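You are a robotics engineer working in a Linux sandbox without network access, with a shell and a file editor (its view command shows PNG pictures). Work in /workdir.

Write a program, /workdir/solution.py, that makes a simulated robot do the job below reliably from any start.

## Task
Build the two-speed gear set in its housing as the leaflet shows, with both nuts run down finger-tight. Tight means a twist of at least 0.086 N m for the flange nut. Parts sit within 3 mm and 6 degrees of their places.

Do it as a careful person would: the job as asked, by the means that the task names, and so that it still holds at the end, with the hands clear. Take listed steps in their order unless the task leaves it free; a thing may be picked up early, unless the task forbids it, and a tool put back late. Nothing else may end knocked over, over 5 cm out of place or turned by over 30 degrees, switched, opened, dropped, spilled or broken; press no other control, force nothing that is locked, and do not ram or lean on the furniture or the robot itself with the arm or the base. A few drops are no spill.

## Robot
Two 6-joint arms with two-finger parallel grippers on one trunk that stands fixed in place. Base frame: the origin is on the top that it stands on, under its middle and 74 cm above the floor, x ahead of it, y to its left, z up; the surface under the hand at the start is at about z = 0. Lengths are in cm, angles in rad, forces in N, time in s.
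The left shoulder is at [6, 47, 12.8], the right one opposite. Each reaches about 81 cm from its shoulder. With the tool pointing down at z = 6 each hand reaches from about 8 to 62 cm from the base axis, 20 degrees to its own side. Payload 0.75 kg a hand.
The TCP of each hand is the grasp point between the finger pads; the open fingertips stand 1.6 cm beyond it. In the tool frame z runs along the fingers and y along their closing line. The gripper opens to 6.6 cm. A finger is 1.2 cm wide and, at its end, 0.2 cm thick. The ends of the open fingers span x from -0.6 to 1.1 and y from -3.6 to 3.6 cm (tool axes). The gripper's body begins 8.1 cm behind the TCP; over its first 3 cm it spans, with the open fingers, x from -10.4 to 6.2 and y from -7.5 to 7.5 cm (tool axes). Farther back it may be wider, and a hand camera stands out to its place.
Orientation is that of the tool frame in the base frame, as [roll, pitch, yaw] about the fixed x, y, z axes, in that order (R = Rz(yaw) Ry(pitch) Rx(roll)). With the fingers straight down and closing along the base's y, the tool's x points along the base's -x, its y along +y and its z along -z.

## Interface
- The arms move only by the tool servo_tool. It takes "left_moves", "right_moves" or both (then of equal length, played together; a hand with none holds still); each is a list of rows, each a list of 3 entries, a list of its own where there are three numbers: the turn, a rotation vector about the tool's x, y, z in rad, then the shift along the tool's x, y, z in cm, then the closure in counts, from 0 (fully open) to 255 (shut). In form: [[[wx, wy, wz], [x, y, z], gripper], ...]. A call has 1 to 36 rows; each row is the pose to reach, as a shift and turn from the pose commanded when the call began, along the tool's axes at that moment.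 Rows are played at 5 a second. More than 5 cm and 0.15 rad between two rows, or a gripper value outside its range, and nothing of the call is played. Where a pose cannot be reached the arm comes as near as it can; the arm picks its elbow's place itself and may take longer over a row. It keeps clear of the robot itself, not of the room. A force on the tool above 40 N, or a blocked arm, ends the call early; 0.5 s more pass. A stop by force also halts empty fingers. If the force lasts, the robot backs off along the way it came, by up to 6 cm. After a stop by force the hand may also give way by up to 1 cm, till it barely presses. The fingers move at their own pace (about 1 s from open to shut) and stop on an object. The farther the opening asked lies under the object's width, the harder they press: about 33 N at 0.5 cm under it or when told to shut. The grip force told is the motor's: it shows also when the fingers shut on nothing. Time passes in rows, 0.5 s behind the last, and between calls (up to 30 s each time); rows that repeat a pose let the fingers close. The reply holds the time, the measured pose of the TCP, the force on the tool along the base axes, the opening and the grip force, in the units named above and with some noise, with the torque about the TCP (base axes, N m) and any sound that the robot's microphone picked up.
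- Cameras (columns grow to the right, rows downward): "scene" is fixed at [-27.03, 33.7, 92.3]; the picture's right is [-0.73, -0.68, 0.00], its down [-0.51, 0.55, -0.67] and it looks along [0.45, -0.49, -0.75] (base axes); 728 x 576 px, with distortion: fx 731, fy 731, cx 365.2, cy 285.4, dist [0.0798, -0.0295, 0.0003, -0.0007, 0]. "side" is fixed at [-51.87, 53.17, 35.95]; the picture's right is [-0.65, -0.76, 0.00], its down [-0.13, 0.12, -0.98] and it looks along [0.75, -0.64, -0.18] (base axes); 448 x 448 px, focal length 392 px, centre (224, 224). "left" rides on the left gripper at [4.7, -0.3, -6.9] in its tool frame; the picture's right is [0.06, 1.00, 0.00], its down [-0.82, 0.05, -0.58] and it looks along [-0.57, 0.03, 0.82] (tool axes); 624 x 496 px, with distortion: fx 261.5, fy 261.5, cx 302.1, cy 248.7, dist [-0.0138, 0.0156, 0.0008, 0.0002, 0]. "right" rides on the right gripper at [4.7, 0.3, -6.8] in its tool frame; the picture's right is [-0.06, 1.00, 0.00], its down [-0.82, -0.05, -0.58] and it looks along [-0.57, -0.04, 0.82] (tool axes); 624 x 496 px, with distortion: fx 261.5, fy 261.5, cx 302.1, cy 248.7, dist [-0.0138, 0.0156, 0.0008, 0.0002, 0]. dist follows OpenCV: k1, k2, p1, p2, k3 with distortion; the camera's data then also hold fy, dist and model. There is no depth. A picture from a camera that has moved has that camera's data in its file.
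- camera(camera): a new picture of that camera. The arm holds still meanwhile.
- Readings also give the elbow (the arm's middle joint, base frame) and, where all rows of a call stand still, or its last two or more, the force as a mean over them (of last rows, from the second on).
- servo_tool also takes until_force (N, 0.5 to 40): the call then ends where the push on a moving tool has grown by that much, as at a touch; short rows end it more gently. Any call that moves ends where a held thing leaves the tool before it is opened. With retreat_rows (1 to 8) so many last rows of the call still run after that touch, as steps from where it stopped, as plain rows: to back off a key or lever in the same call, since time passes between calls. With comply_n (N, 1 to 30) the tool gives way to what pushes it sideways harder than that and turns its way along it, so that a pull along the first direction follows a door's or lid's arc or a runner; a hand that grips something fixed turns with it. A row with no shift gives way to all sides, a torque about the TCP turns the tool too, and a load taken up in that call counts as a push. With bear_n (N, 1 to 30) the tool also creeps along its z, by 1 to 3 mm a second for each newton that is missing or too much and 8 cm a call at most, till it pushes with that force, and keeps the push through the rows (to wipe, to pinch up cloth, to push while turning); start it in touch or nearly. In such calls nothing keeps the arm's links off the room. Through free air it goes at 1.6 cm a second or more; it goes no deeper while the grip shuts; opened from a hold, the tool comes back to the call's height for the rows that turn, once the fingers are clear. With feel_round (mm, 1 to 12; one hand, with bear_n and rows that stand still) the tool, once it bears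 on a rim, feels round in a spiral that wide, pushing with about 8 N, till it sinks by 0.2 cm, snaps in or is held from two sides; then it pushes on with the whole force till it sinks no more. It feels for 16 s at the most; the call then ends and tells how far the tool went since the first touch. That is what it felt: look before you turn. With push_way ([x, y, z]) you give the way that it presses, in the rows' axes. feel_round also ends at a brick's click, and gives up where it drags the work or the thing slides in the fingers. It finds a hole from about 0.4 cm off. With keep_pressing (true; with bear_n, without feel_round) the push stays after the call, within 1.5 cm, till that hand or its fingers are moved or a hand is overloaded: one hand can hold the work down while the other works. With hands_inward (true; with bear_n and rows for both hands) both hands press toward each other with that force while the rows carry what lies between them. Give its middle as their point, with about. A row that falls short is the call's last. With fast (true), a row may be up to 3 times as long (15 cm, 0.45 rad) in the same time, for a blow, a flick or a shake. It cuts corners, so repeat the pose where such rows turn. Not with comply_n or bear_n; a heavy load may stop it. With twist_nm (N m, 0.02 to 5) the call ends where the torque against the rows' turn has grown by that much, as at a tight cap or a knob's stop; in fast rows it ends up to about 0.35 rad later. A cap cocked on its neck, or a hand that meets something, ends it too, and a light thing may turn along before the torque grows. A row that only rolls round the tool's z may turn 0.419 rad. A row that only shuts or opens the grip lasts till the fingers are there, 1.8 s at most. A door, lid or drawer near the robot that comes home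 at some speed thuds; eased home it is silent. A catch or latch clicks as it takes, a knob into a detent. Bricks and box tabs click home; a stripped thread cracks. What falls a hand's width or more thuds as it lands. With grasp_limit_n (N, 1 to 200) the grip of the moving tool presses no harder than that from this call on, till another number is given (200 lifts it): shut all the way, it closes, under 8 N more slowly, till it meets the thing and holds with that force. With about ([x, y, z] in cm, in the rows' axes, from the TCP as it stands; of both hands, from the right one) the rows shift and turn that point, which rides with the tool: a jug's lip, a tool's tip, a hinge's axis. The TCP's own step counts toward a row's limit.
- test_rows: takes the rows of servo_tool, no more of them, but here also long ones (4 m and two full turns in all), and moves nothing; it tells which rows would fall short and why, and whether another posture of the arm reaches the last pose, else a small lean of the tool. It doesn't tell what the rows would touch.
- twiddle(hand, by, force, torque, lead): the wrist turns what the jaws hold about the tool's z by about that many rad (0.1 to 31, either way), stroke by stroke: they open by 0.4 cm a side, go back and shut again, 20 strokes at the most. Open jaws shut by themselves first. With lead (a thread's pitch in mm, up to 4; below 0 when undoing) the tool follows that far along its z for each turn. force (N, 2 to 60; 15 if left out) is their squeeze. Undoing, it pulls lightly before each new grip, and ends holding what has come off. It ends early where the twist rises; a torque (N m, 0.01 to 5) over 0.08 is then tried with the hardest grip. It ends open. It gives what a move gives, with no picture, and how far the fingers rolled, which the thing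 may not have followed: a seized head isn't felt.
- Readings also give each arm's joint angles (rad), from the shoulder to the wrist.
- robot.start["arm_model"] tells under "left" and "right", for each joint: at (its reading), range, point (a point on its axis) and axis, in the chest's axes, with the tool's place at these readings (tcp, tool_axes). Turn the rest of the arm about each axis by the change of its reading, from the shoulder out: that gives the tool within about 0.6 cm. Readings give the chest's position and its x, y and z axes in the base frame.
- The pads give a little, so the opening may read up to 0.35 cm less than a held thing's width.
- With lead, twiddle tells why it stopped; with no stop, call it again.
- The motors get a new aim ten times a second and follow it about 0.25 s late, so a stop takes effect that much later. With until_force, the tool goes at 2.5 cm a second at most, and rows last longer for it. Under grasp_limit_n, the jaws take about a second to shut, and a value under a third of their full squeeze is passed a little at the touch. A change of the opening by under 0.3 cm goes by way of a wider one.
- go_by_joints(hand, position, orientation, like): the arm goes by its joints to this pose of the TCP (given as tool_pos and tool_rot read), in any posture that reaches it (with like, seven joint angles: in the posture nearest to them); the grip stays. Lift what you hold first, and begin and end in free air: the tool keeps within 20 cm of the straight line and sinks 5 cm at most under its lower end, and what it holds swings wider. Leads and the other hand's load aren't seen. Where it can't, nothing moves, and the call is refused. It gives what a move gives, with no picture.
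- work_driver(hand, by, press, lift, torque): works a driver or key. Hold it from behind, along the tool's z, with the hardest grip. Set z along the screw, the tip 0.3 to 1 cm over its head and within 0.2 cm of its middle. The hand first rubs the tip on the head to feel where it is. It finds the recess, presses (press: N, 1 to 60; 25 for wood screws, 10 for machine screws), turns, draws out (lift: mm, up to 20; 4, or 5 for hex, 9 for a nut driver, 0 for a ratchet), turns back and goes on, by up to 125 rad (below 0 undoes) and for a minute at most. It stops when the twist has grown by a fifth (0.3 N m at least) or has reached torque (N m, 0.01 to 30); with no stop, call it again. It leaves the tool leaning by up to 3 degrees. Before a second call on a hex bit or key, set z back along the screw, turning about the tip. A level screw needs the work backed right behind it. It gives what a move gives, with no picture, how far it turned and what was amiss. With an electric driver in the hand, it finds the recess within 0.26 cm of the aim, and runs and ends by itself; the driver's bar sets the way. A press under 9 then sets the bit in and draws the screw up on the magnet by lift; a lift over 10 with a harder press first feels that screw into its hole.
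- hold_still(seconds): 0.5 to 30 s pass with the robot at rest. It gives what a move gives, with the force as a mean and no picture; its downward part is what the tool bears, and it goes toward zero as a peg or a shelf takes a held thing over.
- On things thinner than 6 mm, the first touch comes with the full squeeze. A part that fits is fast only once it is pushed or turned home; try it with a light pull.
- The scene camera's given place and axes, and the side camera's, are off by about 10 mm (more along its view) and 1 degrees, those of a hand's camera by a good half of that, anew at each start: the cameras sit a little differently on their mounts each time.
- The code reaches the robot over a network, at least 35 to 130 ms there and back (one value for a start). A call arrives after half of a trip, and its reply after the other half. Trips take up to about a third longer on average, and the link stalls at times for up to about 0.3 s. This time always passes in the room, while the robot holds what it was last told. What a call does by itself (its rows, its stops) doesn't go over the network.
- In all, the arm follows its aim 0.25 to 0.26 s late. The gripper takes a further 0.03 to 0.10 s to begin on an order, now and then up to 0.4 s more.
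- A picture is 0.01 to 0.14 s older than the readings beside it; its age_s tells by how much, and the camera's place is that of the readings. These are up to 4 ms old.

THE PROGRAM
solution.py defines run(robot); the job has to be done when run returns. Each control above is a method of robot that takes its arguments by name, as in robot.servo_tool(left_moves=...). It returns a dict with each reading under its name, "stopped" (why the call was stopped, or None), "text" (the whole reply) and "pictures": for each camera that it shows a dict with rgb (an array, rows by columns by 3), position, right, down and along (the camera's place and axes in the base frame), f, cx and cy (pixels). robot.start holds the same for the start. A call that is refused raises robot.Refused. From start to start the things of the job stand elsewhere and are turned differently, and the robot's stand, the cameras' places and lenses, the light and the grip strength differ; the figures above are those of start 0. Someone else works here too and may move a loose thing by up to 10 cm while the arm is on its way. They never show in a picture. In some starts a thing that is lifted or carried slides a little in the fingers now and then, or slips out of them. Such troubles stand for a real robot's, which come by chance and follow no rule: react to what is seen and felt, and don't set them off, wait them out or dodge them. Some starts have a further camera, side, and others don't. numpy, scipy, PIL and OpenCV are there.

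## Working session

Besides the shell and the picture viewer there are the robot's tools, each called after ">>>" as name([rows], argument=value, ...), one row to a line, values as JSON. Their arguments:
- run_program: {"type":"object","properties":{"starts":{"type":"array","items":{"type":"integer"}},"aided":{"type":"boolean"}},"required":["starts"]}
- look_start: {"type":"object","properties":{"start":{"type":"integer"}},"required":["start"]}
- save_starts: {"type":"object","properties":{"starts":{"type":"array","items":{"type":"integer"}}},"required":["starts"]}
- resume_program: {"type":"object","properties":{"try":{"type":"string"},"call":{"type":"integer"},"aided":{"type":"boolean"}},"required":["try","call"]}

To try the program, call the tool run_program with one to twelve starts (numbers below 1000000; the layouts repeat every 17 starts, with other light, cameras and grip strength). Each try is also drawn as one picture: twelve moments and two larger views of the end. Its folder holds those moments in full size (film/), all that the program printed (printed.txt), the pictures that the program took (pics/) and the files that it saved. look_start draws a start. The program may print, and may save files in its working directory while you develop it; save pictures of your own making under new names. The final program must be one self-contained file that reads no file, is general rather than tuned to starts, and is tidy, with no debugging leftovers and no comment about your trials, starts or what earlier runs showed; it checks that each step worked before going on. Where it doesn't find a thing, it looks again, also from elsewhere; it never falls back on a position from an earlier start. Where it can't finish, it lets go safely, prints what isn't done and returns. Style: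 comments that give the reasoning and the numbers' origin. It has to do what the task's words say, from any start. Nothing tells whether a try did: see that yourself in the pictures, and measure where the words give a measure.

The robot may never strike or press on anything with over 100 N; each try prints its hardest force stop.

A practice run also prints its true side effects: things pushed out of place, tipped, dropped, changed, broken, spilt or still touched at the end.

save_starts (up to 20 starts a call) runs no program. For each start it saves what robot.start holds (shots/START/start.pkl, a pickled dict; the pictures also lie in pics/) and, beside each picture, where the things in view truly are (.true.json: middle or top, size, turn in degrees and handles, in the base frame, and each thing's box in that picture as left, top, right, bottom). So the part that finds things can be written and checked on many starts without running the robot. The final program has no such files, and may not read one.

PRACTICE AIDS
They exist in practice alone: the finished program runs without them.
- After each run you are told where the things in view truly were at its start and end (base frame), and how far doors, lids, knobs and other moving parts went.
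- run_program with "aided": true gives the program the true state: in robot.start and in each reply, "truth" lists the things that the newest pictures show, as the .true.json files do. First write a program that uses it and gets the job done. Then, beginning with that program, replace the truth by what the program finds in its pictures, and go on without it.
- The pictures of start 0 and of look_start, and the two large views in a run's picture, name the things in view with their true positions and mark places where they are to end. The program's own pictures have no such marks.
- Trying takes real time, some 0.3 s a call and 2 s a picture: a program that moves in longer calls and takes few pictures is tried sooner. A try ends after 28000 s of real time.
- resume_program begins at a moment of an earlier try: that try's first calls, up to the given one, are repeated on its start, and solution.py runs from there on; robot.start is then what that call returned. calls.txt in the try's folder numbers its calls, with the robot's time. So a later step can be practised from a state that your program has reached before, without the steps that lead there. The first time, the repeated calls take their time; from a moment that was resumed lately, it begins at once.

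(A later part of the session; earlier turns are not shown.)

```bash
cd /workdir && sed -n 1,270p src/g_job.py
```

```text
# ---------------------------------------------------------------------------
# The job
# ---------------------------------------------------------------------------

# at: the axis in the housing; top: the height at which the part's foot first meets something;
# seat: the height at which its foot ends.
Step = namedtuple("Step", "shape at top seat")
LEAFLET = [
    Step(BEARING, INPUT, DECK, 1.9),
    Step(BEARING, OUTPUT, DECK, 1.9),
    Step(INPUT_SHAFT, INPUT, 2.9, 2.0),
    Step(OUTPUT_SHAFT, OUTPUT, 2.9, 2.0),
    Step(SMALL_DRIVE, INPUT, SHAFT_TOP, 3.5),
    Step(LARGE_DRIVEN, OUTPUT, SHAFT_TOP, 3.5),
    Step(SLEEVE, INPUT, SHAFT_TOP, 4.9),
    Step(COLLAR, OUTPUT, SHAFT_TOP, 4.9),
    Step(FORK, RAIL_AT, BOSS_TOP, BOSS_TOP),
    Step(RAIL, RAIL_AT, BOSS_TOP + FORK.height, 3.4),
    Step(LARGE_DRIVE, INPUT, SHAFT_TOP, 6.9),
    Step(SMALL_DRIVEN, OUTPUT, SHAFT_TOP, 6.9),
    Step(PLATE, (0, 0), STUD_TOP, PILLAR_TOP),
    Step(BEARING, INPUT, SHAFT_TOP, 9.0),
    Step(BEARING, OUTPUT, SHAFT_TOP, 9.0),
    Step(NUT, STUDS[0], STUD_TOP, PLATE_TOP),
    Step(NUT, STUDS[1], STUD_TOP, PLATE_TOP),
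]
# A stroke on a nut is five of its six flats, as much as the wrist has; the lead is in cm a turn.
STROKE, LEAD = 5 * PI / 3, 0.15

# grasp: the tool in the part's frame; goal: the part's pose at the end.
Move = namedtuple("Move", "cost arm thing grasp goal")


def level(pose, height):
    return shift(z=height - pose[2, 3]) @ pose


def foot_height(shape, pose):
    """The highest point of a part's foot; a degree of tilt is put down to the measuring."""
    foot = shape.corners[shape.corners[:, 2] < 0.15] * [1, 1, 0]
    return max((carry(pose, foot)[:, 2] - 0.02 * norm(foot, axis=1)).max(), pose[2, 3])


def grasps(shape, pitch):
    """The tool in the part's frame, for each heading."""
    # Slanted fingers grip higher by as much as a corner of their tips dips.
    height = shape.grip_height + min(max(0.64 * pitch, -0.36 * pitch), 0.2)
    return hand_pose((0, 0, height), shape.headings, pitch) @ shift(-TIP_X * (shape is not NUT), 0, -TIP_Z)


class Job(Bench):
    def __init__(self, robot):
        super().__init__(robot)
        self.troubles = dict.fromkeys(LEAFLET, 0)
        self.shunned = []

    def strain(self, arm, tools, thing, opening):
        """How ill each tool pose suits the arm; 100 or more where it cannot be."""
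        hand = hand_points(opening)
        points, joints = carry(tools, hand), arm.joints_for(tools)
        margin = np.minimum(arm.margin(tools), arm.margin(shift(z=1.5) @ tools))
        slant = np.arccos(np.clip(-tools[:, 2, 2], -1, 1))
        within = (margin >= 0) & ((points[..., 2] + 0.1 * hand[:, 2]).min(1) > 0)
        cost = (100 * ~within + 3 * np.maximum(0.3 - margin, 0) + 0.04 * joints[:, 5] ** 2
                + slant + 2 * slant ** 2)
        for pose in self.shunned:
            cost += (norm(tools[:, :2, 3] - pose[:2, 3], axis=1) < 3) & (tools[:, :3, 0] @ pose[:3, 0] > 0.9)
        if within.any():
            points = points[within]
            room = self.room(points, thing, points[..., 2].min() + 0.3)
            # The leaflet leans back somewhere behind the parts, so the hand may not overhang them.
            behind = np.maximum(tools[within, 0, 3:] + 3.5, 44) + 0.6 * points[..., 2] - points[..., 0]
            cost[within] += (100 * (room < 0.05) + 0.4 / np.maximum(room, 0.05)
                             + 0.5 * np.maximum(1 - behind.min(1), 0))
        return cost

    def best_move(self, thing, goal, top, any_yaw=False):
        """The arm and the grasp that best suit both the part's place and its goal."""
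        shape, moves = thing.shape, []
        count = len(shape.headings)
        turns = np.arange(count) - np.arange(count)[:, None]
        barred = (turns * shape.fold % count != 0) & (not any_yaw)
        pitches = [0, 0.15, -0.15, 0.3, -0.3, 0.45, -0.45, 0.6]
        if max(tilt_of(thing.pose), tilt_of(goal)) > 0.6:
            pitches += [0.78, 0.92, 1.05, PI / 2, 2.5]
        if shape is NUT and top == STUD_TOP:  # the wrist turns it: from straight above, by its flats
            pitches, barred[1::2] = [0], True
        for pitch, arm in itertools.product(pitches, self.arms):
            if tilt_of(goal) < 0.1 and any(move.cost < abs(pitch) + 2 * pitch ** 2 + 0.2 for move in moves):
                break
            grips = grasps(shape, pitch)
            pick = self.strain(arm, thing.pose @ grips, thing, min(shape.width + 1.6, FULL_OPEN))
            place = self.strain(arm, goal @ grips, thing, shape.width + 0.5)
            place += 100 * (arm.margin(shift(z=top + 0.5 - goal[2, 3]) @ goal @ grips) < 0)
            cost = pick[:, None] + place + 1000 * barred
            i, j = np.unravel_index(cost.argmin(), cost.shape)
            moves.append(Move(cost[i, j], arm, thing, grips[i],
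                              goal @ about(Z, turns[i, j] * 2 * PI / count)))
        return min(moves, key=lambda move: move.cost)

    def sort_rack(self):
        """Tell which of the rack's three holes holds which shaft, and which the rail."""
        rack = next(thing for thing in self.loose if thing.shape is RACK)
        arm = self.arms[int(rack.pose[1, 3] < 0)]
        heading = wrap(yaw_of(rack.pose), PI)
        point = carry(rack.pose, 4 * UP)
        arm.opening = FULL_OPEN
        self.travel(arm, arm.leaned(hand_pose(point, heading, 0.45) @ shift(-2, 0, -13), point))
        view = arm.look(self.things)
        rack.pose = view.hunt(RACK, rack.pose, doubt(0.5, 0.2, 0.01, 0.03), 3, 16).pose
        holes = [rack.pose @ shift(y=y) for y in (-5, 0, 5)]
        holes.sort(key=lambda hole: np.median(view.tints(carry(hole, np.outer(np.linspace(3, 7, 20), UP)))[:, 0]))
        holes[1:] = sorted(holes[1:], key=lambda hole: view.fit(
            RAIL, hole @ shift(z=0.4), doubt(0.03, 0.03, 0.01, 0.01)).share - view.fit(
            OUTPUT_SHAFT, hole @ shift(z=0.9), doubt(0.03, 0.03, 0.01, 0.01)).share)
        for shape, hole, foot in zip((INPUT_SHAFT, OUTPUT_SHAFT, RAIL), holes, (0.9, 0.9, 0.4)):
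            self.loose.append(Thing(shape, hole @ shift(z=foot), rack))

    def examine(self, arm, thing, reach):
        """Measure a loose part from close by, and tell whether it is still there."""
        view, shape, fits = arm.look(self.things), thing.shape, []
        if thing.rack:
            rack = thing.rack
            fit = view.hunt(RACK, rack.pose, doubt(0.2, 0.2, 0.01, 0.01), 8, 10)
            if fit.share > 0.6:
                for other in [other for other in self.loose if other.rack] + [rack]:
                    other.pose = fit.pose @ inv(rack.pose) @ other.pose
            fits = [view.hunt(shape, thing.pose, doubt(0.1, 0.03, 0.01, 0.3, 0.5), 10, 6)]
        elif reach and shape in ON_TABLE:
            view.things.remove(thing)
            plan = Plan(view, thing.pose[:3, 3], reach + shape.radius, shape.face, 0.125)
            fits = [fit for fit in self.candidates(arm, view, shape, plan)
                    if self.room(fit.pose[None, :3, 3], thing) > 0.5]
            thing.stray &= not fits
        if not fits and thing.stray:
            view.single_out(shape, arm.table_tint)
            fits = [fit_stray(view, shape, thing.pose, 16)]
        elif not fits:  # close to it, or from a slanted hand, a finger may hide half of the part
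            fit = view.hunt(shape, thing.pose, doubt(0.35, 0.08, 0.005, 0.04), 3, 20 if reach else 12)
            fits = [fit] * bool(credit(fit) > 0.55 or not reach)
        dbg("  examine", [(round(float(fit.share), 2), fit.count, between(thing.pose, fit.pose)) for fit in fits])
        if not fits:
            return False
        fit = min(fits, key=lambda fit: apart(fit.pose, thing.pose))
        if fit.share < 0.45 and not (thing.stray and contrast(view, shape, fit.pose) > 0.3):
            return False
        # Of the poses that look alike, keep the one nearest to the old, for the grasp's sake.
        change = yaw_of(inv(thing.pose) @ fit.pose)
        thing.pose = fit.pose @ about(Z, (wrap(change, 2 * PI / shape.fold) if shape.fold else 0) - change)
        return True

    def approach(self, move, tries):
        """Bring the open hand over the part, and tell whether it still lies as the move needs it."""
        arm, thing, planned = move.arm, move.thing, move.thing.pose
        arm.opening = FULL_OPEN
        above = shift(z=4 + 0.5 * thing.shape.radius) @ planned @ move.grasp @ shift(-1)
        self.travel(arm, arm.leaned(above, planned[:3, 3]))
        if not self.examine(arm, thing, 6):
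            dbg("GONE")
            self.loose.remove(thing)
            self.lost_at = planned[:2, 3]
            return False
        change = between(planned, thing.pose)
        return norm(change[:3]) < 1.2 and norm(change[3:]) < 0.15 + 0.05 * tries

    def pick(self, move):
        arm, thing, shape = move.arm, move.thing, move.thing.shape
        arm.opening = min(shape.width + 1.6, FULL_OPEN)
        tool = thing.pose @ move.grasp
        if not arm.move(shift(z=shape.height - shape.grip_height + 0.8) @ tool, tool, pace=2.5, rest=1):
            raise Trouble(f"the hand was stopped on its way down to the {shape.name}")
        if not self.examine(arm, thing, 0):
            raise Trouble(f"the {shape.name} is not between the fingers")
        arm.settle(thing.pose @ move.grasp)
        arm.grip(0)
        arm.hold = inv(arm.tool) @ thing.pose
        dbg("  gripped", arm.width, between(inv(move.grasp), arm.hold) * [10, 10, 10, 1e3, 1e3, 1e3])
        arm.hold[1, 3] -= carry(arm.hold, shape.grip_height * UP)[1]
        self.loose.remove(thing)
        arm.held = thing
        arm.check_hold()
        arm.move(shift(z=2.2) @ arm.tool, pace=0.7)
        arm.check_hold()

    def watch(self, arm, learn=False):
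        """Measure the hand against the housing, and the held part against the hand."""
        view = self.sight(arm, learn)
        shape = arm.held.shape
        # Between the pads a part can slide two ways, and swing about the closing line.
        slides = restate(shift(-TIP_X, 0, 0.4 - TIP_Z) @ arm.hold) * [1, 0, 1, 0, 0.6, 0]
        fits = []
        for size, tries, reach in (0.08, 6, 8), (0.4, 40, 24):
            spread = size ** 2 * slides @ slides.T + doubt(0.04, 0.02, 0.01, 0.5 * size, shape.grip_height)
            fits.append(view.hunt(shape, arm.tool @ arm.hold, spread, tries, reach))
            dbg("  held", fits[-1].share, fits[-1].count, between(arm.tool @ arm.hold, fits[-1].pose) * [10, 10, 10, 1e3, 1e3, 1e3], arm.width, truth_off(fits[-1].pose, shape))
            if fits[0].share > 0.72 and tilt_of(inv(arm.tool @ arm.hold) @ fits[0].pose) < 0.03:
                break
        fit = fits[-1] if credit(fits[-1]) > credit(fits[0]) + 0.06 else fits[0]
        if credit(fit) > 0.35 and fit.count > 30:
            arm.hold = inv(arm.tool) @ fit.pose
        return foot_height(shape, arm.tool @ arm.hold)

    def felt(self, arm, played):
        """After a move with a part in the fingers: the height that its foot has reached."""
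        arm.check_hold()
        if not played:
            raise Trouble(f"the {arm.side} arm was stopped with the {arm.held.shape.name}")
        return (arm.tool @ arm.hold)[2, 3]

    def bring(self, arm, *poses, **how):
        """Move the held part through poses."""
        played = arm.move(*[pose @ inv(arm.hold) for pose in poses], **how)
        dbg("  bring", poses[-1][2, 3], between(poses[-1], arm.tool @ arm.hold) * [10, 10, 10, 1e3, 1e3, 1e3], arm.width)
        return self.felt(arm, played)

    def wiggle(self, arm, pose, twist):
        """Press the held part toward pose, lightly at first, while it circles and turns."""
        part = np.linspace(0, 1, 24)
        ways = 0.28 * np.sin(PI * part ** 0.7) * np.exp(6j * PI * part)
        played = arm.follow([pose @ shift(way.real, way.imag, 0.35 * (1 - t)) @ about(Z, twist * np.sin(2 * PI * t))
                             @ inv(arm.hold) for t, way in zip(part, ways)], touching=True)
        dbg("  wiggle", pose[2, 3], between(pose, arm.tool @ arm.hold) * [10, 10, 10, 1e3, 1e3, 1e3], arm.width)
        return self.felt(arm, played)

    def goal(self, task):
        """A part's pose in the gear set, turned to suit the hexagon or the teeth that it meets."""
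        goal = self.housing.pose @ shift(*task.at, task.seat)
        if task.shape in GEARS:
            keyed = [thing for thing in self.built if thing.shape.fold == 6][-1]
            yaw, teeth = yaw_of(inv(goal) @ keyed.pose), len(task.shape.headings)
            if task.at == OUTPUT:
                yaw = (PI - (SMALL[0] + LARGE[0] - teeth) * yaw) / teeth
            return goal @ about(Z, yaw)
        if task.shape is FORK:
            return goal @ about(Z, np.arctan2(*np.subtract(RAIL_AT, OUTPUT)[::-1]))
        if task.shape is RAIL:
            goal[:2, 3] = (goal[:2, 3] + self.built[-1].pose[:2, 3]) / 2
        return goal

    def release(self, arm, goal):
        """Let go of the part on its seat, and rise."""
        thing, shape = arm.held, arm.held.shape
        pose = goal @ about(Z, yaw_of(inv(goal) @ arm.tool @ arm.hold))
        arm.grip(shape.width + 0.8, push=0.4)
        arm.held, thing.pose, thing.rack = None, pose, None
        self.built.append(thing)
        arm.move(shift(z=shape.height - shape.grip_height + 1.5) @ arm.tool, pace=1.5, rest=1)

    def inspect(self, arm):
        """See that the last part is on its seat; if not, it counts as loose or lost again."""
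        thing, task = self.built[-1], LEAFLET[len(self.built) - 1]
        shape, seat = thing.shape, self.goal(task)
        spread = doubt(0.1, 0.2, 0.06 if shape is BEARING else 0.02, 0.3 if shape is INPUT_SHAFT else 0.05)
        for arm, lookout in itertools.chain([(arm, None)], self.close_looks(carry(seat, shape.face * UP), 14)):
            if lookout is not None:
                arm.opening = FULL_OPEN
                self.travel(arm, lookout)
            view = self.sight(arm)
            fit = view.hunt(shape, thing.pose, spread, 10, 6)
            dbg("  seated", fit.share, fit.count, between(seat, fit.pose) * [10, 10, 10, 1e3, 1e3, 1e3], truth_off(fit.pose, shape))
            # A hole has the same edges as the rod that should fill it, so the colour must agree too.
            if credit(fit) > 0.42 and colour_of(view, shape, fit.pose, arm.table_tint) == shape.colour:
                break
        else:
            self.lost_at = self.built.pop().pose[:2, 3]
            raise Trouble(f"the {shape.name} is not to be seen on its seat")
        dbg("  TRUTH", truth_near(seat, 3, shape.name))
        # A bearing can wedge just short of its seat, and its clear edges allow a closer check.
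        allowed = min(0.13 + 0.03 * self.troubles[task], 0.22) if shape is BEARING else 0.5
        if foot_height(shape, fit.pose) > task.seat + allowed or apart(fit.pose, seat) > 0.4:
```

```bash
cd /workdir && sed -n 271,520p src/g_job.py; cat dev/hook.py; cat build.py; cat sm lg; ls dev
```

```text
            thing.pose, thing.stray = fit.pose, True
            self.loose.append(self.built.pop())
            raise Trouble(f"the {shape.name} is not on its seat")
        thing.pose = fit.pose if shape is FORK else seat @ about(Z, yaw_of(inv(seat) @ fit.pose))

    def hover(self, arm, pose):
        """Carry the held part to just over a pose, and measure it there."""
        above = shift(z=1.5) @ pose
        self.travel(arm, arm.leaned(above @ inv(arm.hold), above[:3, 3]))
        arm.check_hold()
        self.watch(arm, learn=True)
        self.bring(arm, shift(z=0.8) @ pose, shift(z=0.3) @ pose, pace=1.0, rest=1)
        self.watch(arm)

    def insert(self, arm, goal, task):
        """Lower the held part to its seat in short steps, working it past whatever holds it up."""
        pitch = 2 * PI / task.shape.fold if task.shape in GEARS else 0
        self.hover(arm, level(goal, task.top))
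        pose, height, deepest, misses = goal, task.top + 0.3, task.seat - 0.3, 0
        for _ in range(40):
            home = task.seat + 0.36 + 0.06 * min(misses, 3)
            aim = max(height - 0.85, deepest)
            height = stuck = self.bring(arm, level(pose, aim), pace=0.4, touching=True)
            if task.seat + 0.15 < height < aim + 0.27:
                continue
            if stuck < home and (stuck := self.watch(arm)) < home:
                return goal
            self.wiggle(arm, level(pose, max(height - 0.5, deepest)), 0.02 + pitch / 8)
            height = self.watch(arm)
            if height < home:
                return goal
            if height > stuck - 0.2:
                misses += 1
                if misses > 10:
                    break
                if pitch and height < task.top - 0.8:
                    turns = goal @ about(Z, pitch * np.array([0.382, -0.618]))
                    goal = turns[self.strain(arm, turns @ inv(arm.hold), None, arm.width).argmin()]
                aside = 0.07 * np.sqrt(misses - 1) * np.exp(2.4j * misses)
                height += 0.3
                lifted, pose = level(pose, height), shift(aside.real, aside.imag) @ goal
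                self.bring(arm, lifted, level(pose, height), pace=1.0, touching=True)
        raise Trouble(f"the {task.shape.name} does not go in")

    def hook(self, arm, goal, task):
        """Lay the fork's blade on the rail's boss, and slide its prongs into the groove."""
        for lift in (-0.1, 0.05, -0.25, 0.2):
            self.hover(arm, goal @ shift(2.2))
            self.bring(arm, goal @ shift(2.2, 0, lift), goal @ shift(-0.1, 0, lift), pace=0.3, touching=True)
            self.watch(arm)
            if apart(arm.tool @ arm.hold, goal) < 0.25:
                return goal
            self.bring(arm, goal @ shift(2.2, 0, lift), pace=0.5, touching=True)
        raise Trouble("the shift fork does not go into the groove")

    def regrip(self, arm, pose):
        """Open, wind the wrist back, find the nut on its stud and shut on its flats again."""
        thing, arm.held = arm.held, None
        arm.grip(NUT.width + 1)
        arm.roll(-PI / 3 * round((arm.joints[5] + STROKE / 2) / (PI / 3) - 0.25), 0.4)
        fit = self.sight(arm).hunt(NUT, pose, doubt(0.05, 0.2, 0.02, 0.2), 6, 6)
        dbg("  nut", fit.share, fit.pose[2, 3], between(pose, fit.pose) * [10, 10, 10, 1e3, 1e3, 1e3])
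        arm.held, arm.hold = thing, inv(grasps(NUT, 0)[0])
        if credit(fit) > 0.45:
            pose = level(pose, fit.pose[2, 3]) @ about(Z, yaw_of(inv(pose) @ fit.pose))
        flats = pose @ about(Z, np.arange(6) * PI / 3)
        wrist = arm.joints_for(flats @ inv(arm.hold))[:, 5]
        pose = flats[np.where(wrist > LOWEST[5], wrist, np.inf).argmin()]
        arm.settle(pose @ inv(arm.hold))
        arm.grip(0)
        return pose

    def screw(self, arm, goal, task):
        """Run the held nut down, stroke by stroke, till the wrist feels it tight on the plate."""
        pose = level(goal, task.top)
        pose = pose @ about(Z, arm.joints_for(pose @ inv(arm.hold))[5] + STROKE / 2)
        self.hover(arm, pose)
        self.bring(arm, shift(z=-0.35) @ pose, pace=0.4, touching=True)
        idle = []
        for _ in range(16):
            start, low = arm.joints[5], pose[2, 3] < task.seat + 0.25
            if arm.roll(STROKE / 2 - start, 0.15 if low else 0.35, twist_nm=0.13):
                idle.append(arm.twist)
            elif arm.holds():
                arm.roll(0.12, 0.03)
            twist, turned = arm.twist - np.median(idle or 0), arm.joints[5] - start
            dbg("  stroke", turned, "twist", arm.twist, twist, arm.width, truth_near(goal, 3, "nut"))
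            if twist > 0.13 and low and arm.holds():
                return goal
            pose = self.regrip(arm, pose @ shift(z=-LEAD * turned / (2 * PI)) @ about(Z, -turned))
            if not arm.holds():
                pose = self.regrip(arm, pose)
                arm.check_hold()
        raise Trouble("the flange nut does not come tight")

    def put_down(self, arm, pose):
        """Set the held part on the table, or back into the rack."""
        thing, shape = arm.held, arm.held.shape
        if thing.rack:
            self.insert(arm, pose, Step(shape, None, RACK.height, pose[2, 3]))
        else:
            self.travel(arm, shift(z=1.5) @ pose @ inv(arm.hold))
            self.bring(arm, shift(z=-0.4) @ pose, pace=0.5, touching=True)
        thing.pose, arm.held = level(arm.tool @ arm.hold, pose[2, 3]), None
        thing.stray = tilt_of(pose) > 0.1
        self.loose.append(thing)
        arm.grip(min(shape.width + 1.6, FULL_OPEN))
        arm.move(shift(z=shape.height - shape.grip_height + 1) @ arm.tool, pace=1.5)

    def draw_out(self, arm, task):
        """Lift the held part slowly off whatever it has been put on or in."""
        pose = arm.tool @ arm.hold
        if apart(pose, self.goal(task)) < 1 and pose[2, 3] < task.top + 0.5:
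            self.bring(arm, level(pose, task.top + 0.8), pace=0.5, touching=True)

    def free_spots(self, thing):
        """Poses in which a part can lie with room for the fingers, at least as upright as now."""
        shape = thing.shape
        rests = shape.rests[:1] + [rest for rest in shape.rests[1:]
                                   if tilt_of(rest) < tilt_of(thing.pose) + 0.6]
        spots = np.array([shift(x, y) @ about(Z, yaw) @ rest
                          for x in range(14, 43, 4) for y in range(-32, 33, 4)
                          for rest in rests for yaw in range(6)])
        corners = carry(spots, shape.corners[::5])
        spots = spots[(self.room(corners, thing) > 2.3) & (corners[..., 0].max(1) < 44)]
        return np.random.default_rng(0).permutation(spots)[:60]

    def best_relay(self, thing, goal, top):
        """The best move to a spot on the table, and the cost of going on from there to the goal."""
        place, relays = thing.pose, [(np.inf, None, np.inf)]
        for spot in self.free_spots(thing):
            first = self.best_move(thing, spot, spot[2, 3] + 1)
            if first.cost < 100:
                thing.pose = first.goal
                # Where one relay is not enough, it counts as a gain to get the part more upright.
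                onward = min(self.best_move(thing, goal, top, True).cost, 60 + 10 * tilt_of(spot))
                thing.pose = place
                relays.append((0.5 * first.cost + onward + 0.01 * apart(place, spot), first, onward))
                if sum(onward < 2 for _, _, onward in relays) > 5:
                    break
        return min(relays, key=lambda relay: relay[0])[1:]

    def best_way(self, thing, task):
        """The best move to the seat; a lying part that is alike at both ends may go either end up."""
        shape, ways = thing.shape, []
        poses = [thing.pose]
        if shape in (SLEEVE, COLLAR, RAIL) and tilt_of(thing.pose) > 1.2:
            poses.append(thing.pose @ shift(z=shape.height) @ about(X, PI))
        for pose in poses:
            thing.pose = pose
            ways.append((self.best_move(thing, self.goal(task), task.top, shape in (INPUT_SHAFT, NUT)), pose))
        move, thing.pose = min(ways, key=lambda way: way[0].cost)
        return move

    def fetch(self, task):
        """Pick up a part for the step; one that has fallen goes first, for it may be in the way."""
        for tries in range(8):
            self.search([task.shape])
            things = [thing for thing in self.loose if thing.shape is task.shape]
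            things = [thing for thing in things if thing.stray] or things
            move = min((self.best_way(thing, task) for thing in things), key=lambda move: move.cost)
            if move.cost > 3:
                relay, onward = self.best_relay(move.thing, self.goal(task), task.top)
                if onward < move.cost - 2:
                    dbg("RELAY", move.cost, relay.cost, onward, relay.arm.side, relay.goal[:2, 3], tilt_of(relay.goal), tilt_of(relay.grasp @ DOWN))
                    if self.approach(relay, tries):
                        self.pick(relay)
                        relay.thing.rack = None
                        self.put_down(relay.arm, relay.goal)
                    continue
            if move.cost >= 100:
                break
            dbg("STEP", task.shape.name, move.arm.side, move.cost, "pitch", tilt_of(move.grasp @ DOWN), "place", np.degrees(yaw_of(move.goal @ move.grasp @ DOWN)))
            if self.approach(move, tries):
                self.pick(move)
                self.draw_out(move.arm, task)
                return move
        raise Trouble(f"no hand can bring the {task.shape.name} to its place")

    def empty_hands(self, task):
        """After trouble: put down what is still held, or note where it was lost."""
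        for arm in [arm for arm in self.arms if arm.held]:
            thing, pose = arm.held, arm.tool @ arm.hold
            threaded = thing.shape is NUT and apart(pose, self.goal(task)) < 0.5 and pose[2, 3] < task.top - 0.2
            if arm.holds() and not threaded:
                self.draw_out(arm, task)
                spots = thing.pose @ about(Z, thing.shape.headings) if thing.rack else self.free_spots(thing)
                self.put_down(arm, spots[self.strain(arm, spots @ inv(arm.hold), None, arm.width + 1.6).argmin()])
                continue
            arm.held = None
            arm.grip(min(thing.shape.width + 1.6, FULL_OPEN))
            # A loss is told late, so the part lies some way back toward where it came from.
            back = thing.pose[:2, 3] - pose[:2, 3]
            self.lost_at = pose[:2, 3] + unit(back) * min(norm(back), 8)
            if thing.rack and norm(back) < 20:
                self.loose.append(thing)

    def do(self, task):
        """One step of the leaflet, begun with empty hands."""
        self.empty_hands(task)
        if task.shape is RAIL and self.troubles[task]:  # a failed try may have pushed the fork
            self.inspect(self.working)
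        move = self.fetch(task)
        fit_in = {FORK: self.hook, NUT: self.screw}.get(task.shape, self.insert)
        self.release(move.arm, fit_in(move.arm, move.goal, task))
        self.inspect(move.arm)

    def build(self):
        """Go through the leaflet; a step that goes wrong is begun again, six times at most."""
        while len(self.built) < len(LEAFLET):
            task = LEAFLET[len(self.built)]
            save(self, len(self.built)) if not self.troubles[task] else 0
            try:
                self.do(task)
                self.shunned = []
            except (Trouble, self.robot.Refused) as trouble:
                dbg("TROUBLE", trouble, truth_near(np.eye(4), 200, task.shape.name))
                self.troubles[task] += 1
                self.shunned.append(self.working.tool)
                if self.troubles[task] > 6:
                    raise
        save(self, 17)

    def stand_back(self, task):
        """Let go of everything and take both hands well away from the work."""
        for _ in range(3):
            try:
                self.empty_hands(task)
                for arm in sorted(self.arms, key=lambda arm: arm is not self.working):
                    self.fly(arm, self.parking(arm))
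                return
            except (Trouble, self.robot.Refused) as trouble:
                print("While standing back:", trouble)


def run(robot):
    job = Job(robot)
    try:
        job.calibrate()
        job.search(ON_TABLE)
        job.sort_rack()
        job.build()
    except (Trouble, robot.Refused) as trouble:
        dbg("GIVEUP", trouble)
        names = [task.shape.name for task in LEAFLET[len(job.built):]]
        print(f"Stopped: {trouble}. Not fitted: {', '.join(names)}.")
    job.stand_back(LEAFLET[min(len(job.built), len(LEAFLET) - 1)])
# ---- development hooks (not part of the final file) ----
import pickle as _pk, time as _time, traceback as _tb, sys as _sys, io as _io, os as _os, glob as _glob
np.set_printoptions(precision=2,suppress=True,linewidth=190)
_SH={k:v for k,v in list(globals().items()) if isinstance(v,Shape)}
_CL={k:v for k,v in list(globals().items()) if isinstance(v,type) and v.__module__==Shape.__module__}
_NM={id(v):k for k,v in {**_SH,**_CL}.items()}
class _P(_pk.Pickler):
    def persistent_id(s,o): return 'robot' if isinstance(o,_Log) else 'view' if isinstance(o,View) else _NM.get(id(o))
class _U(_pk.Unpickler):
    def persistent_load(s,k): return _L if k=='robot' else None if k=='view' else globals()[k]
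_L=None
def _stack(): 
    f=_sys._getframe(2); o=[]
    while f and f.f_code.co_name not in('run',):
        if not f.f_code.co_name.startswith(('_','<')): o.append(f.f_code.co_name)
        f=f.f_back
    return o[::-1]
def _rec(kind,**k):
    if _L: _pk.dump(dict(k,kind=kind,call=_L.n,t=_L.t,stack=_stack()),_L.f); _L.f.flush()
def dbg(*a):
    if _L: print('[%d %.0fs]'%(_L.n,_L.t),*[round(float(x),3) if isinstance(x,(float,np.floating)) else x for x in a],file=_L.txt,flush=True)
class _Log:
    def __init__(s,robot):
        s.r=robot; s.start=robot.start; s.Refused=robot.Refused; s.f=open('rec.pkl','wb'); s.txt=open('dbg.txt','w'); s.n=0; s.t=0; s.truth=None; _os.makedirs('im',exist_ok=True)
    def __getattr__(s,n):
        def _f(**k):
            r=getattr(s.r,n)(**k); s.n+=1; s.t=r.get('time_s',s.t); q=dict(r); q['pictures']={}
            if r.get('truth'): s.truth=r['truth']
            for c,p in r.get('pictures',{}).items():
                p['id']='%d_%s'%(s.n,c); cv2.imwrite('im/%s.png'%p['id'],p['rgb'][...,::-1]); q['pictures'][c]=dict(p,rgb=None)
            _rec('call',name=n,args=k,reply=q)
            if n!='camera':
                x=[l for l in r['text'].split('\n') if l.strip() and not l.startswith(('left_','right_','chest','time_s')) and 'joints allow' not in l and 'stops so far' not in l]
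                if r['stopped'] or x: dbg('   >>',n,x or r['stopped'])
            return r
        return _f
def _wrap(cls,name,after):
    f=getattr(cls,name)
    def _g(s,*a,**k):
        r=f(s,*a,**k); after(s,r,*a,**k); return r
    setattr(cls,name,_g)
def _v(s,r,p,things=()): s.id=p.get('id'); s.covers=[]
_wrap(View,'__init__',_v)
_wrap(View,'cover',lambda s,r,c,margin=4: s.covers.append((carry(inv(s.pose),c),margin)))
def _fit(s,r,shape,pose,spread,reaches=(5,3,2,1.5),expected=None,**k):
    _rec('fit',view=s.id,cam=s.pose,shape=_NM.get(id(shape)),pose=pose,spread=spread,reaches=reaches,expected=expected,fit=tuple(r),things=[(_NM.get(id(t.shape)),t.pose) for t in s.things],covers=list(s.covers))
_wrap(View,'fit',_fit)
def _look(s,v,*a,**k): _rec('look',view=v.id,cam=v.pose,side=s.side,joints=s.joints,tool=s.tool,covers=list(v.covers),width=s.width)
_wrap(Arm,'look',_look)
def _play(s,r,aims,**k): _rec('play',side=s.side,aim=aims[-1],n=len(aims),joints=s.joints,tool=s.tool,ok=r)
_wrap(Arm,'play',_play)
def save(o,name='end'):
    with open('state_%s.pkl'%name,'wb') as f: _P(f).dump(o)
    dbg('STATE',name)
def load(run,name):
    with open(_glob.glob('/workdir/runs/%s*/state_%s.pkl'%(run,name))[0],'rb') as f: return _U(f).load()
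_run=run
def run(robot):
    global _L
    _L=_Log(robot); t=_time.time()
    try: (globals().get('dev_run') or _run)(_L)
    except Exception as e: m=' > '.join('%s:%d'%(f.name,f.lineno) for f in _tb.extract_tb(e.__traceback__))+' '+repr(e); print(m); dbg('EXC',m)
    print('calls',_L.n,'sim',_L.t,'real',round(_time.time()-t),'cpu',round(_time.process_time()))
def truth_near(goal,r=1.5,name=''):
    return ['%s %s z%s tilt%s yaw%s'%(t['name'],t['centre'][:2],t['foot_top_z'],t['tilt'],t['yaw']) for t in (_L.truth or []) if norm(np.array(t['centre'][:2])-goal[:2,3])<r and name in t['name']]
def resume(robot,run,k):
    job=load(run,k)
    for arm in job.arms: arm.view=View(robot.camera(camera=arm.side)['pictures'][arm.side])
    return job
def truth_off(pose,shape):
    c=carry(pose,{'shift fork':[-2.3,0,1.2],'bearing plate':[0,-1.15,.5]}.get(shape.name,[0,0,{'shaft':8.2,' rail':6.8}.get(shape.name[-5:],round(shape.height+.01,1))/2]))
    T=[t for t in (_L.truth or []) if shape.name in t['name']]
    if not T: return ''
    t=min(T,key=lambda t:norm(c-t['centre']))
    return 'ERR %s tilt%s yaw%.0f'%(np.round((c-t['centre'])*10,1),t['tilt'],wrap(np.degrees(yaw_of(pose))-t['yaw'],360/shape.fold) if shape.fold else 0)
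import sys,glob,re
src=''.join(open(f).read() for f in sorted(glob.glob('/workdir/src/*.py')))
if 'final' in sys.argv:
    src=''.join(l for l in src.splitlines(True) if not re.match(r'\s*(dbg|save)\(',l))
    src=src.rstrip()+'\n'
else:
    src+='\n'+open('/workdir/dev/hook.py').read()+''.join(open(f).read() for f in sys.argv[1:])
compile(src,'solution.py','exec'); open('/workdir/solution.py','w').write(src)
#!/usr/bin/env python3
# compact per-step summary of a run
import sys,re,glob
for pat in sys.argv[1:]:
  for d in sorted(glob.glob(f'/workdir/runs/{pat}*')):
    print('==',d.split('/')[-1]); out=''
    for l in open(d+'/dbg.txt'):
        m=re.match(r'\[(\d+) (\d+)s\] +(\S+) ?(.*)',l)
        if not m or re.search(r"\['stops so far[^']*'\]",l): continue
        n,t,k,r=m.groups(); num=lambda s:[float(x) for x in re.findall(r'-?\d+\.?\d*(?:e[-+]\d+)?',s)]; v=num(r)
        if k=='STATE': print(out[:900]); out=f'#{r}@{n},{t}s'
        elif k=='STEP': out+=' '+re.sub(r' \d.*','',r).replace(' left','/L').replace(' right','/R').replace(' ','_')+' c%.1f p%.2f h%.0f'%tuple(v[-3:])
        elif k=='examine': out+=' e%s'%(('%.2f'%v[0])[1:] if v else '-')
        elif k=='held': out+=' H%s'%('%.2f'%v[0])[1:]+('(%.0f,%.0f,%.0f|%.0f,%.0f,%.0f)'%tuple(v[2:8]) if max(map(abs,v[2:5]))>1.5 or max(map(abs,v[5:8]))>30 else '')
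        elif k=='sight' and v[0]<.75: out+=' s%.2f'%v[0]
        elif k=='bring' and (v[3]>2.7 or abs(v[1])+abs(v[2])>4): out+=' b%.2f'%(v[0]+v[3]/10)
        elif k=='wiggle': out+=' W%.2f'%(v[0]+v[3]/10)
        elif k=='seated': out+=' S%s(%.1f,%.1f,%.1f|%.0f,%.0f)'%(('%.2f'%v[0])[1:],*v[2:7])
        elif k=='stroke': out+=' t%.1f/%.2f'%(v[0],v[2]) if abs(v[0]-5.23)>.1 or abs(v[2])>.07 else ''
        elif k=='checked': out+=' C%.2f'%v[0]
        elif k=='strays': out+=' y%.2f'%(v[0] if r[:2]=='[(' else 0)
        elif k=='nut': out+=' z%.2f'%v[1]
        elif k=='grasp': out+='.'
        elif k=='>>' and 'torque grew' in r: pass
        elif k=='>>' and 'left the tool' in r: out+=' <%s SLIP>'%n
        elif k=='TROUBLE': out+=f' !!{n} '+r.split(' [')[0]+';'
        elif k in('EXC','>>') or k.isupper() and k!='TRUTH': out+=f' <{n} {k} {r[:130]}>'
    print(out[:900])
#!/bin/bash
cat /workdir/runs/$1*/dbg.txt | python3 -c "
import sys,re
for l in sys.stdin:
    if re.search(r'\[.stops so far[^]]*\]$',l): continue
    l=re.sub(r'\[([-\d. e+]+)\]',lambda m:'['+' '.join('%.1f'%float(x) for x in m.group(1).split())+']',l)
    print(re.sub(' +',' ',l.rstrip()).replace('array','')[:${W:-200}])"
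__pycache__
ba.py
ba1.pkl
ba2.py
ba3.py
base.py
bias.py
cal0.py
calls.py
crop.py
det.pkl
det.py
det2.pkl
det2.py
fing.pkl
hmodel.py
hook.py
kin.py
lag.py
lib.py
mont.py
old_a.py
old_b.py
plan.py
pred.pkl
show.py
stray.py
sub.py
truth.py
vis0.py
x_drop.py
```

```bash
cd /workdir && ls runs | tail -12; ls runs/031_start63* runs/031_start63*/film | head -40; cat dev/lib.py dev/show.py dev/sub.py dev/x_drop.py dev/plan.py; ls shots | head -30
```

```text
028_start4
028_start6
029_start4
029_start6
030_start59
030_start60
030_start61
030_start62
031_start63
031_start64
031_start65
031_start66
runs/031_start63:
calls.txt
dbg.txt
film
film.png
im
pics
printed.txt
rec.pkl
solution.py
state_0.pkl
state_1.pkl
state_10.pkl
state_11.pkl
state_12.pkl
state_2.pkl
state_3.pkl
state_4.pkl
state_5.pkl
state_6.pkl
state_7.pkl
state_8.pkl
state_9.pkl

runs/031_start63/film:
00_0s.png
01_26s.png
02_78s.png
03_105s.png
04_135s.png
05_177s.png
06_238s.png
07_297s.png
08_369s.png
09_461s.png
10_601s.png
11_750s.png
import glob,os,sys,pickle,json,time
for _f in sorted(glob.glob('/workdir/src/*.py')): exec(compile(open(_f).read(),_f,'exec'))
from mont import mont
np.set_printoptions(precision=3,suppress=True,linewidth=190)
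NAMES={id(v):k for k,v in list(globals().items()) if isinstance(v,Shape)}
_vi=View.__init__
def _init(s,p,things=()):
    _vi(s,p,things); s.rgb=p['rgb']
View.__init__=_init
def start(s): return pickle.load(open(f'/workdir/shots/{s}/start.pkl','rb'))
def draw(v,items,k=2,crop=None,text=None,gamma=1,mask=True,at=None):
    im=cv2.LUT(np.ascontiguousarray(v.rgb[...,::-1]),(255*(np.arange(256)/255)**gamma).astype('u1'))
    if mask: im[cv2.morphologyEx(v.free,cv2.MORPH_GRADIENT,np.ones((2,2),'u1'))>0]=(255,120,0)
    im=cv2.resize(im,None,fx=k,fy=k,interpolation=cv2.INTER_CUBIC)
    for (shape,M),col in zip(items,itertools.cycle([(0,255,0),(0,0,255),(255,0,255),(0,255,255)])):
        P,W=v.edges(shape,M)
        for p in v.pixels(carry(M,P)): cv2.circle(im,tuple(np.rint(((p+.5)*k-.5)*16).astype(int)),14,col,-1,cv2.LINE_AA,4)
    if crop:
        s,M=items[0]; c=v.pixels(carry(M,s.points.mean(0)))*k if at is None else np.array(at)*k
        im=cv2.getRectSubPix(im,(crop,crop) if np.isscalar(crop) else crop,tuple(np.clip(np.rint(c),0,[im.shape[1]-2,im.shape[0]-2])+.5))
    if text: cv2.putText(im,text,(3,14),0,.45,(0,0,0),3); cv2.putText(im,text,(3,14),0,.45,(255,255,255),1)
    return im
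exec(open('/workdir/dev/hook.py').read()); np.set_printoptions(precision=3,suppress=True,linewidth=190)
class Run:
    def __init__(s,name):
        s.dir=(glob.glob(f'/workdir/runs/{name}') or glob.glob(f'/workdir/runs/{name}*'))[0]; s.name=os.path.basename(s.dir); s.E=[]; f=open(s.dir+'/rec.pkl','rb')
        while True:
            try: s.E.append(pickle.load(f))
            except Exception: break
        s.pics={p['id']:p for e in s.of('call') for p in e['reply']['pictures'].values()}
    def of(s,kind): return [e for e in s.E if e['kind']==kind]
    def view(s,e):
        v=View(dict(s.pics[e['view']],rgb=cv2.imread(f"{s.dir}/im/{e['view']}.png")[...,::-1]),[Thing(globals()[n],p) for n,p in e.get('things',()) if n]); v.pose=e['cam']
        for c,m in e['covers']: v.cover(carry(v.pose,c),m)
        return v
    def state(s,name='end'):
        with open(f'{s.dir}/state_{name}.pkl','rb') as f: return _U(f).load()
def runs(pat): return [Run(os.path.basename(d)) for d in sorted(glob.glob(f'/workdir/runs/{pat}*')) if os.path.exists(d+'/rec.pkl')]
from truth import layout
TN={'ball bearing':'BEARING','input shaft':'INPUT_SHAFT','output shaft':'OUTPUT_SHAFT','small drive gear':'SMALL_DRIVE','large driven gear':'LARGE_DRIVEN','large drive gear':'LARGE_DRIVE','small driven gear':'SMALL_DRIVEN','grooved shift collar':'COLLAR','spacer sleeve':'SLEEVE','shift fork':'FORK','bearing plate':'PLATE','flange nut':'NUT','shift rail':'RAIL'}
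def truepose(t):
    n=TN[t['name']]; M=shift(*t['centre'][:2],t['foot_top_z'][0])@about(Z,np.radians(t['yaw']))
    return n,M@{'FORK':shift(2.3),'PLATE':shift(0,1.15)}.get(n,np.eye(4))
def truelayout(R):
    T=[truepose(t) for t in layout(int(R.name.split('start')[1])%17)]
    return T+[('RACK',shift(*M[:2,3])) for n,M in T if n=='OUTPUT_SHAFT']
def calviews(R,b):
    for e in R.of('look'):
        a=[a for a in b.arms if a.side==e['side']][0]; tool=a.true_tool(e['joints'],a.trim)
        v=R.view(dict(e,cam=tool@a.mount,covers=[])); v.things=[b.housing]
        for side,backs in itertools.product((-1,1),((0,1.5),(1.5,3),(3,7))): v.cover(carry(tool,finger_corners(e['width'],side,backs)))
        yield v
# show.py run k crop id id ... : the last fits of each picture
import sys; sys.path.insert(0,'/workdir/dev')
exec(open('/workdir/dev/lib.py').read())
R=Run(sys.argv[1]); k=float(sys.argv[2]); crop=eval(sys.argv[3]); ims=[]
for a in sys.argv[4:]:
    raw=a.endswith('r'); a=a.rstrip('r')
    n=[p for p in R.pics if p.startswith(a+'_')][0]
    F=[e for e in R.of('fit') if e['view']==n]; best={}
    for e in F:
        key=(e['shape'],tuple(np.round(e['fit'][0][:2,3]/3)))
        if key not in best or e['fit'][1]>best[key]['fit'][1]: best[key]=e
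    im=cv2.imread(f'{R.dir}/im/{n}.png'); im=cv2.LUT(im,(255*(np.arange(256)/255)**float(os.environ.get('G',1))).astype('u1')); im=cv2.resize(im,None,fx=k,fy=k,interpolation=cv2.INTER_CUBIC)
    for e,col in zip([] if raw else best.values(),itertools.cycle([(0,255,0),(255,0,255),(0,255,255),(0,0,255)])):
        v=R.view(dict(e,covers=e['covers'] if e['shape']=='HOUSING' else e['covers'][:6])); M=e['fit'][0]
        if not e['shape']: continue
        P,W=v.edges(globals()[e['shape']],M)
        for p in v.pixels(carry(M,P)): cv2.circle(im,tuple(np.rint(((p+.5)*k-.5)*16).astype(int)),14,col,-1,cv2.LINE_AA,4)
    if crop:
        x0,y0,x1,y1=(int(c*k) for c in crop); im=im[y0:y1,x0:x1].copy()
    cv2.putText(im,n,(3,14),0,.45,(0,0,0),3); cv2.putText(im,n,(3,14),0,.45,(255,255,255),1); ims.append(im)
mont(ims,min(len(ims),int(os.environ.get('C',2))),'/workdir/v/a.png')
def sub(f,a,b):
    f={'a':'src/a_geom.py','b':'src/b_shape.py','c':'src/c_parts.py','d':'src/d_view.py','e':'src/e_arm.py','f':'src/f_bench.py','g':'src/g_job.py'}.get(f,f)
    s=open(f).read(); assert s.count(a)==1,(f,a,s.count(a)); open(f,'w').write(s.replace(a,b))
def dev_lay(job,thing,rest,rng):
    """dev only: lay a part on its side and forget it"""
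    shape=thing.shape; moves=[]
    for _ in range(60):
        spot=shift(rng.uniform(12,42),np.clip(thing.pose[1,3]+rng.uniform(-20,20),-40,40))@about(Z,rng.uniform(0,7))@rest
        if job.room(carry(spot,shape.corners[::5]),thing)>1.0:
            m=job.best_move(thing,shift(z=1.2)@spot,spot[2,3]+1)
            if m.cost<100: moves.append(m)
            if len(moves)>1: break
    if not moves: return dbg('NOLAY')
    m=min(moves,key=lambda m:m.cost); arm=m.arm
    dbg('LAY',shape.name,m.cost,m.goal[:2,3],tilt_of(m.grasp@DOWN))
    job.approach(m,0); job.pick(m)
    job.travel(arm,m.goal@inv(arm.hold))
    arm.grip(shape.width+1.6); arm.held=None; job.lost_at=m.goal[:2,3]+rng.normal(0,3,2)
    arm.move(shift(z=4)@arm.tool)
def dev_drop(job,task,rng):
    """dev only: open the fingers part of the way"""
    m=job.fetch(task); arm=m.arm
    way=arm.line(shift(z=rng.uniform(1,7))@arm.tool,level(m.goal,max(task.top+1.5,rng.uniform(4,11)))@inv(arm.hold),1.5)
    u=max(rng.uniform(-.3,1),0); pose=way[int(u*len(way))]
    while job.room(np.vstack([carry(pose,hand_points(6.6)),carry(pose@arm.hold,task.shape.corners)]))<1: pose=shift(z=1)@pose
    job.travel(arm,arm.leaned(pose,pose[:3,3]))
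    arm.grip(min(task.shape.width+1,6.6)); arm.grip(0)
    dbg('DROP',task.shape.name,u,(arm.tool@arm.hold)[:3,3])
_do=Job.do
def do(job,task):
    seed=int(abs(job.robot.start['left_tool_pos'][0])*100); rng=np.random.default_rng(seed+len(job.built))
    try:
        if job.troubles[task]: pass
        elif MODE=='lay' and task.shape in (INPUT_SHAFT,OUTPUT_SHAFT,RAIL,FORK,NUT):
            dev_lay(job,[t for t in job.loose if t.shape is task.shape][-1],task.shape.rests[min(1,len(task.shape.rests)-1)],rng)
        elif MODE=='drop' and rng.random()<.5: dev_drop(job,task,rng)
    except Trouble as e: dbg('DEVTROUBLE',e)
    _do(job,task)
Job.do=do
import sys; sys.path.insert(0,'/workdir/dev')
exec(open('/workdir/dev/lib.py').read())
class Fake:
    def __init__(s,k): s.start=start(k)
    def hold_still(s,**k): return s.start
    def camera(s,**k): return s.start
def fakejob(k):
    j=Job(Fake(k)); v=View(j.robot.start['pictures']['scene']); x,y=max([v.fit(HOUSING, pose @ about(Z, yaw), doubt(1, 1, 0.03, 0.05), (6, 4, 3, 2, 1.5)) for _, pose in Plan(v, (29, -2), 16, HOUSING.face, 0.25).find(HOUSING, 1,[-PI/2]) for yaw in (0,)],key=credit).pose[:2,3]; j.housing.pose=shift(round((x-1)/5)*5+1,round(y/5)*5)@about(Z,-PI/2)
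    class R: name='start%d'%k
    j.loose=[Thing(globals()[n],M) for n,M in truelayout(R)]
    return j
if __name__=='__main__':
  for k in range(17):
    j=fakejob(k); o=[]
    for task in LEAFLET:
        c=[t for t in j.loose if t.shape is task.shape]
        if not c: continue
        m=min((j.best_move(t,j.goal(task),task.top,any_yaw=task.shape in (NUT,INPUT_SHAFT)) for t in c),key=lambda m:m.cost)
        o.append('%s:%s%.1f/%.2f'%(NAMES[id(task.shape)][:4].lower(),m.arm.side[0],m.cost,tilt_of(m.grasp@DOWN))+(str(m.thing.pose[:2,3].round().astype(int)) if m.cost>50 else ''))
        if m.cost<1.5: o.pop()
        if task.shape is not NUT: j.loose.remove(m.thing); m.thing.pose=m.goal; j.built.append(m.thing)
    print(k,j.housing.pose[:2,3],*o)
0
1
10
11
12
13
14
15
16
2
3
4
5
6
7
8
9
```

View /workdir/runs/031_start63/film.png

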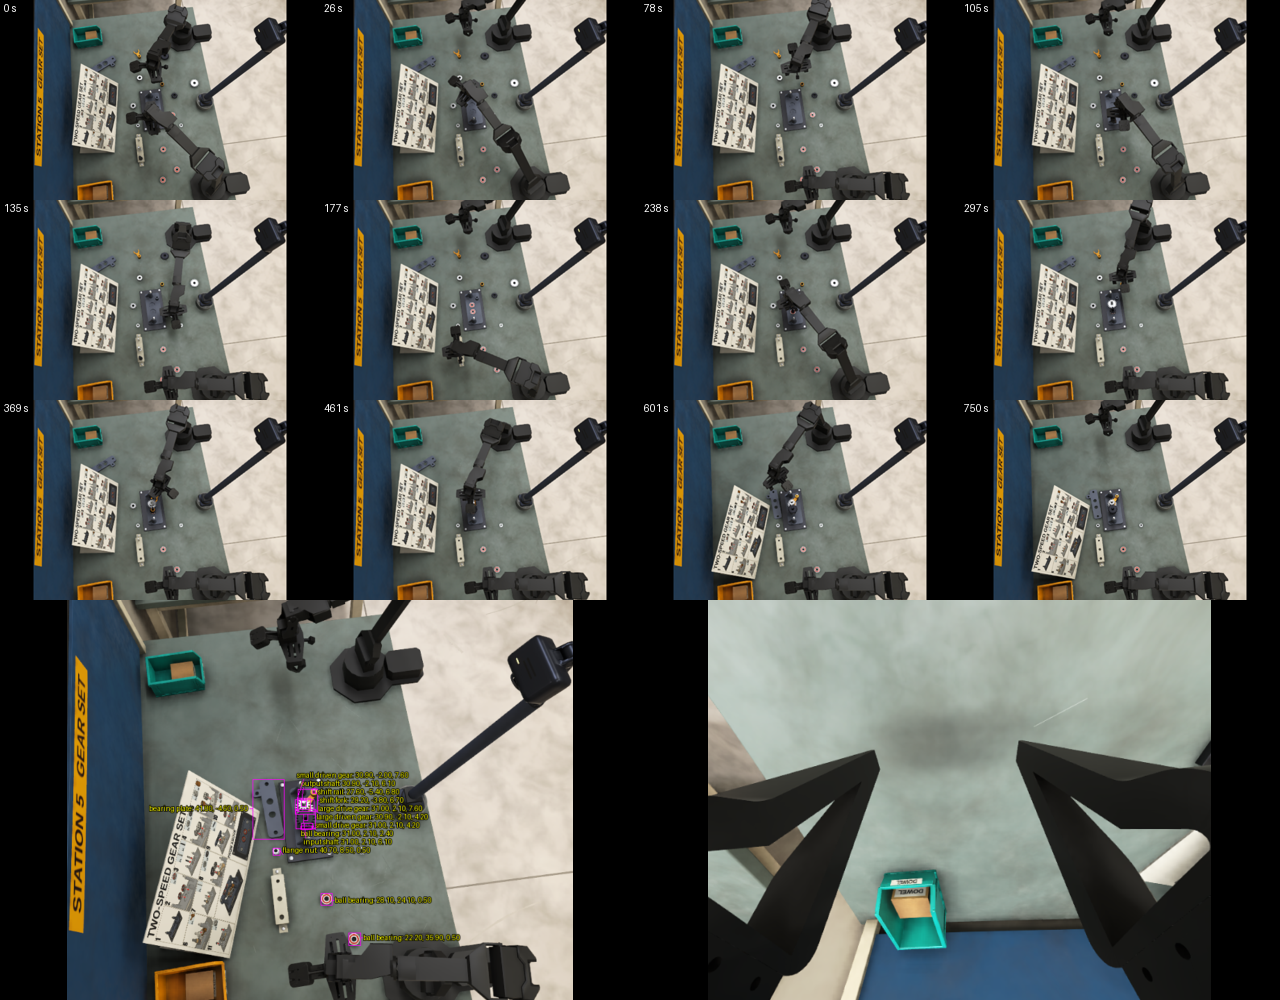

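```bash
cd /workdir && W=170 ./lg 031_start63 | awk -F'[][ ]' '$2>=296 && $2<=312'; ls runs/031_start63/im | sort -n | head -8; ls shots/12 shots/12/pics; cat dev/truth.py
```

```text
[298 480s] sight 0.886 255 [0.2 0.0 -0.1 1.0 -0.0 0.3]
[298 480s] seated 0.84 131 [-0.0 0.7 0.6 -6.7 -12.0 -2616.5] ERR [1.2 0.2 0.6] tilt0 yaw0
[298 480s] TRUTH ['small driven gear [31.0, -2.1] z[6.9, 8.3] tilt0 yaw172.0']
[298 480s] STATE 12
[298 480s] STEP bearing plate right 0.674 pitch 0.15 place 89.961
[298 480s] fly right [59.4 -32.6 11.0] room 1.455 z 13.7 2
[300 484s] examine [(0.96, 271, ([-0.11, 0.06, 0.33, -0. , 0. , -0. ]))]
[302 489s] examine [(0.75, 283, ([ 0.04, 0.12, -0.02, -0. , 0. , -0. ]))]
[302 489s] grasp off [0.5 -0.1 0.7 -2.4 0.5 3.1]
[303 490s] gripped 4.58 [-0.0 0.6 -0.4 -2.0 1.1 -4.8]
[304 492s] fly right [31.1 -0.0 14.1] room 1.481 z 14.147 2
[305 496s] >> servo_tool ['stopped in row 16 (right hand): the held thing left the tool; the commanded pose is now the measured one']
[305 496s] TROUBLE the right arm was stopped on its way ['bearing plate [40.8, -4.6] z[0.1, 6.3] tilt127 yaw-85.0']
[306 497s] fly right [34.9 -10.8 14.1] room 1.845 z 14.574 2
[308 499s] strays [(0.44, ([40.75, -4.58, 0.05]), 0.0), (0.24, ([40.67, -4.66, 1.18]), 0.0)] ['bearing plate [41.8, -4.6] z[0.0, 1.0] tilt180 yaw-86.0']
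[308 499s] fly right [42.2 -4.9 9.1] room 1.835 z 15.808 2
[310 518s] checked 0.249 0.161 [40.7 -4.6 0.1] [0.0 -0.0 1.0] ERR [0.6 0.6 0.7] tilt180 yaw179
[310 518s] fly right [39.3 -7.6 14.6] room 5.0 z 8.895 2
[312 531s] strays [(0.46, ([40.78, -4.55, 0.09]), 0.01), (0.42, ([40.7 , -4.55, 0.36]), 0.14)] ['bearing plate [41.8, -4.6] z[0.0, 1.0] tilt180 yaw-86.0']
[312 531s] fly right [40.6 -4.7 9.0] room 2.968 z 14.652 2
2_left.png
4_right.png
7_scene.png
9_left.png
11_left.png
13_left.png
15_left.png
17_left.png
shots/12:
pics
start.pkl

shots/12/pics:
000_left.json
000_left.png
000_left.true.json
000_right.json
000_right.png
000_right.true.json
000_scene.json
000_scene.png
000_scene.true.json
000_side.json
000_side.png
000_side.true.json
import json,glob,numpy as np
def layout(s):
    T=[]
    for f in sorted(glob.glob(f'/workdir/shots/{s}/pics/*.true.json')):
        for t in json.load(open(f))['things']:
            if not any(t['name']==u['name'] and np.allclose(t['centre'],u['centre'],atol=.3) for u in T): T.append(t)
    return T
```

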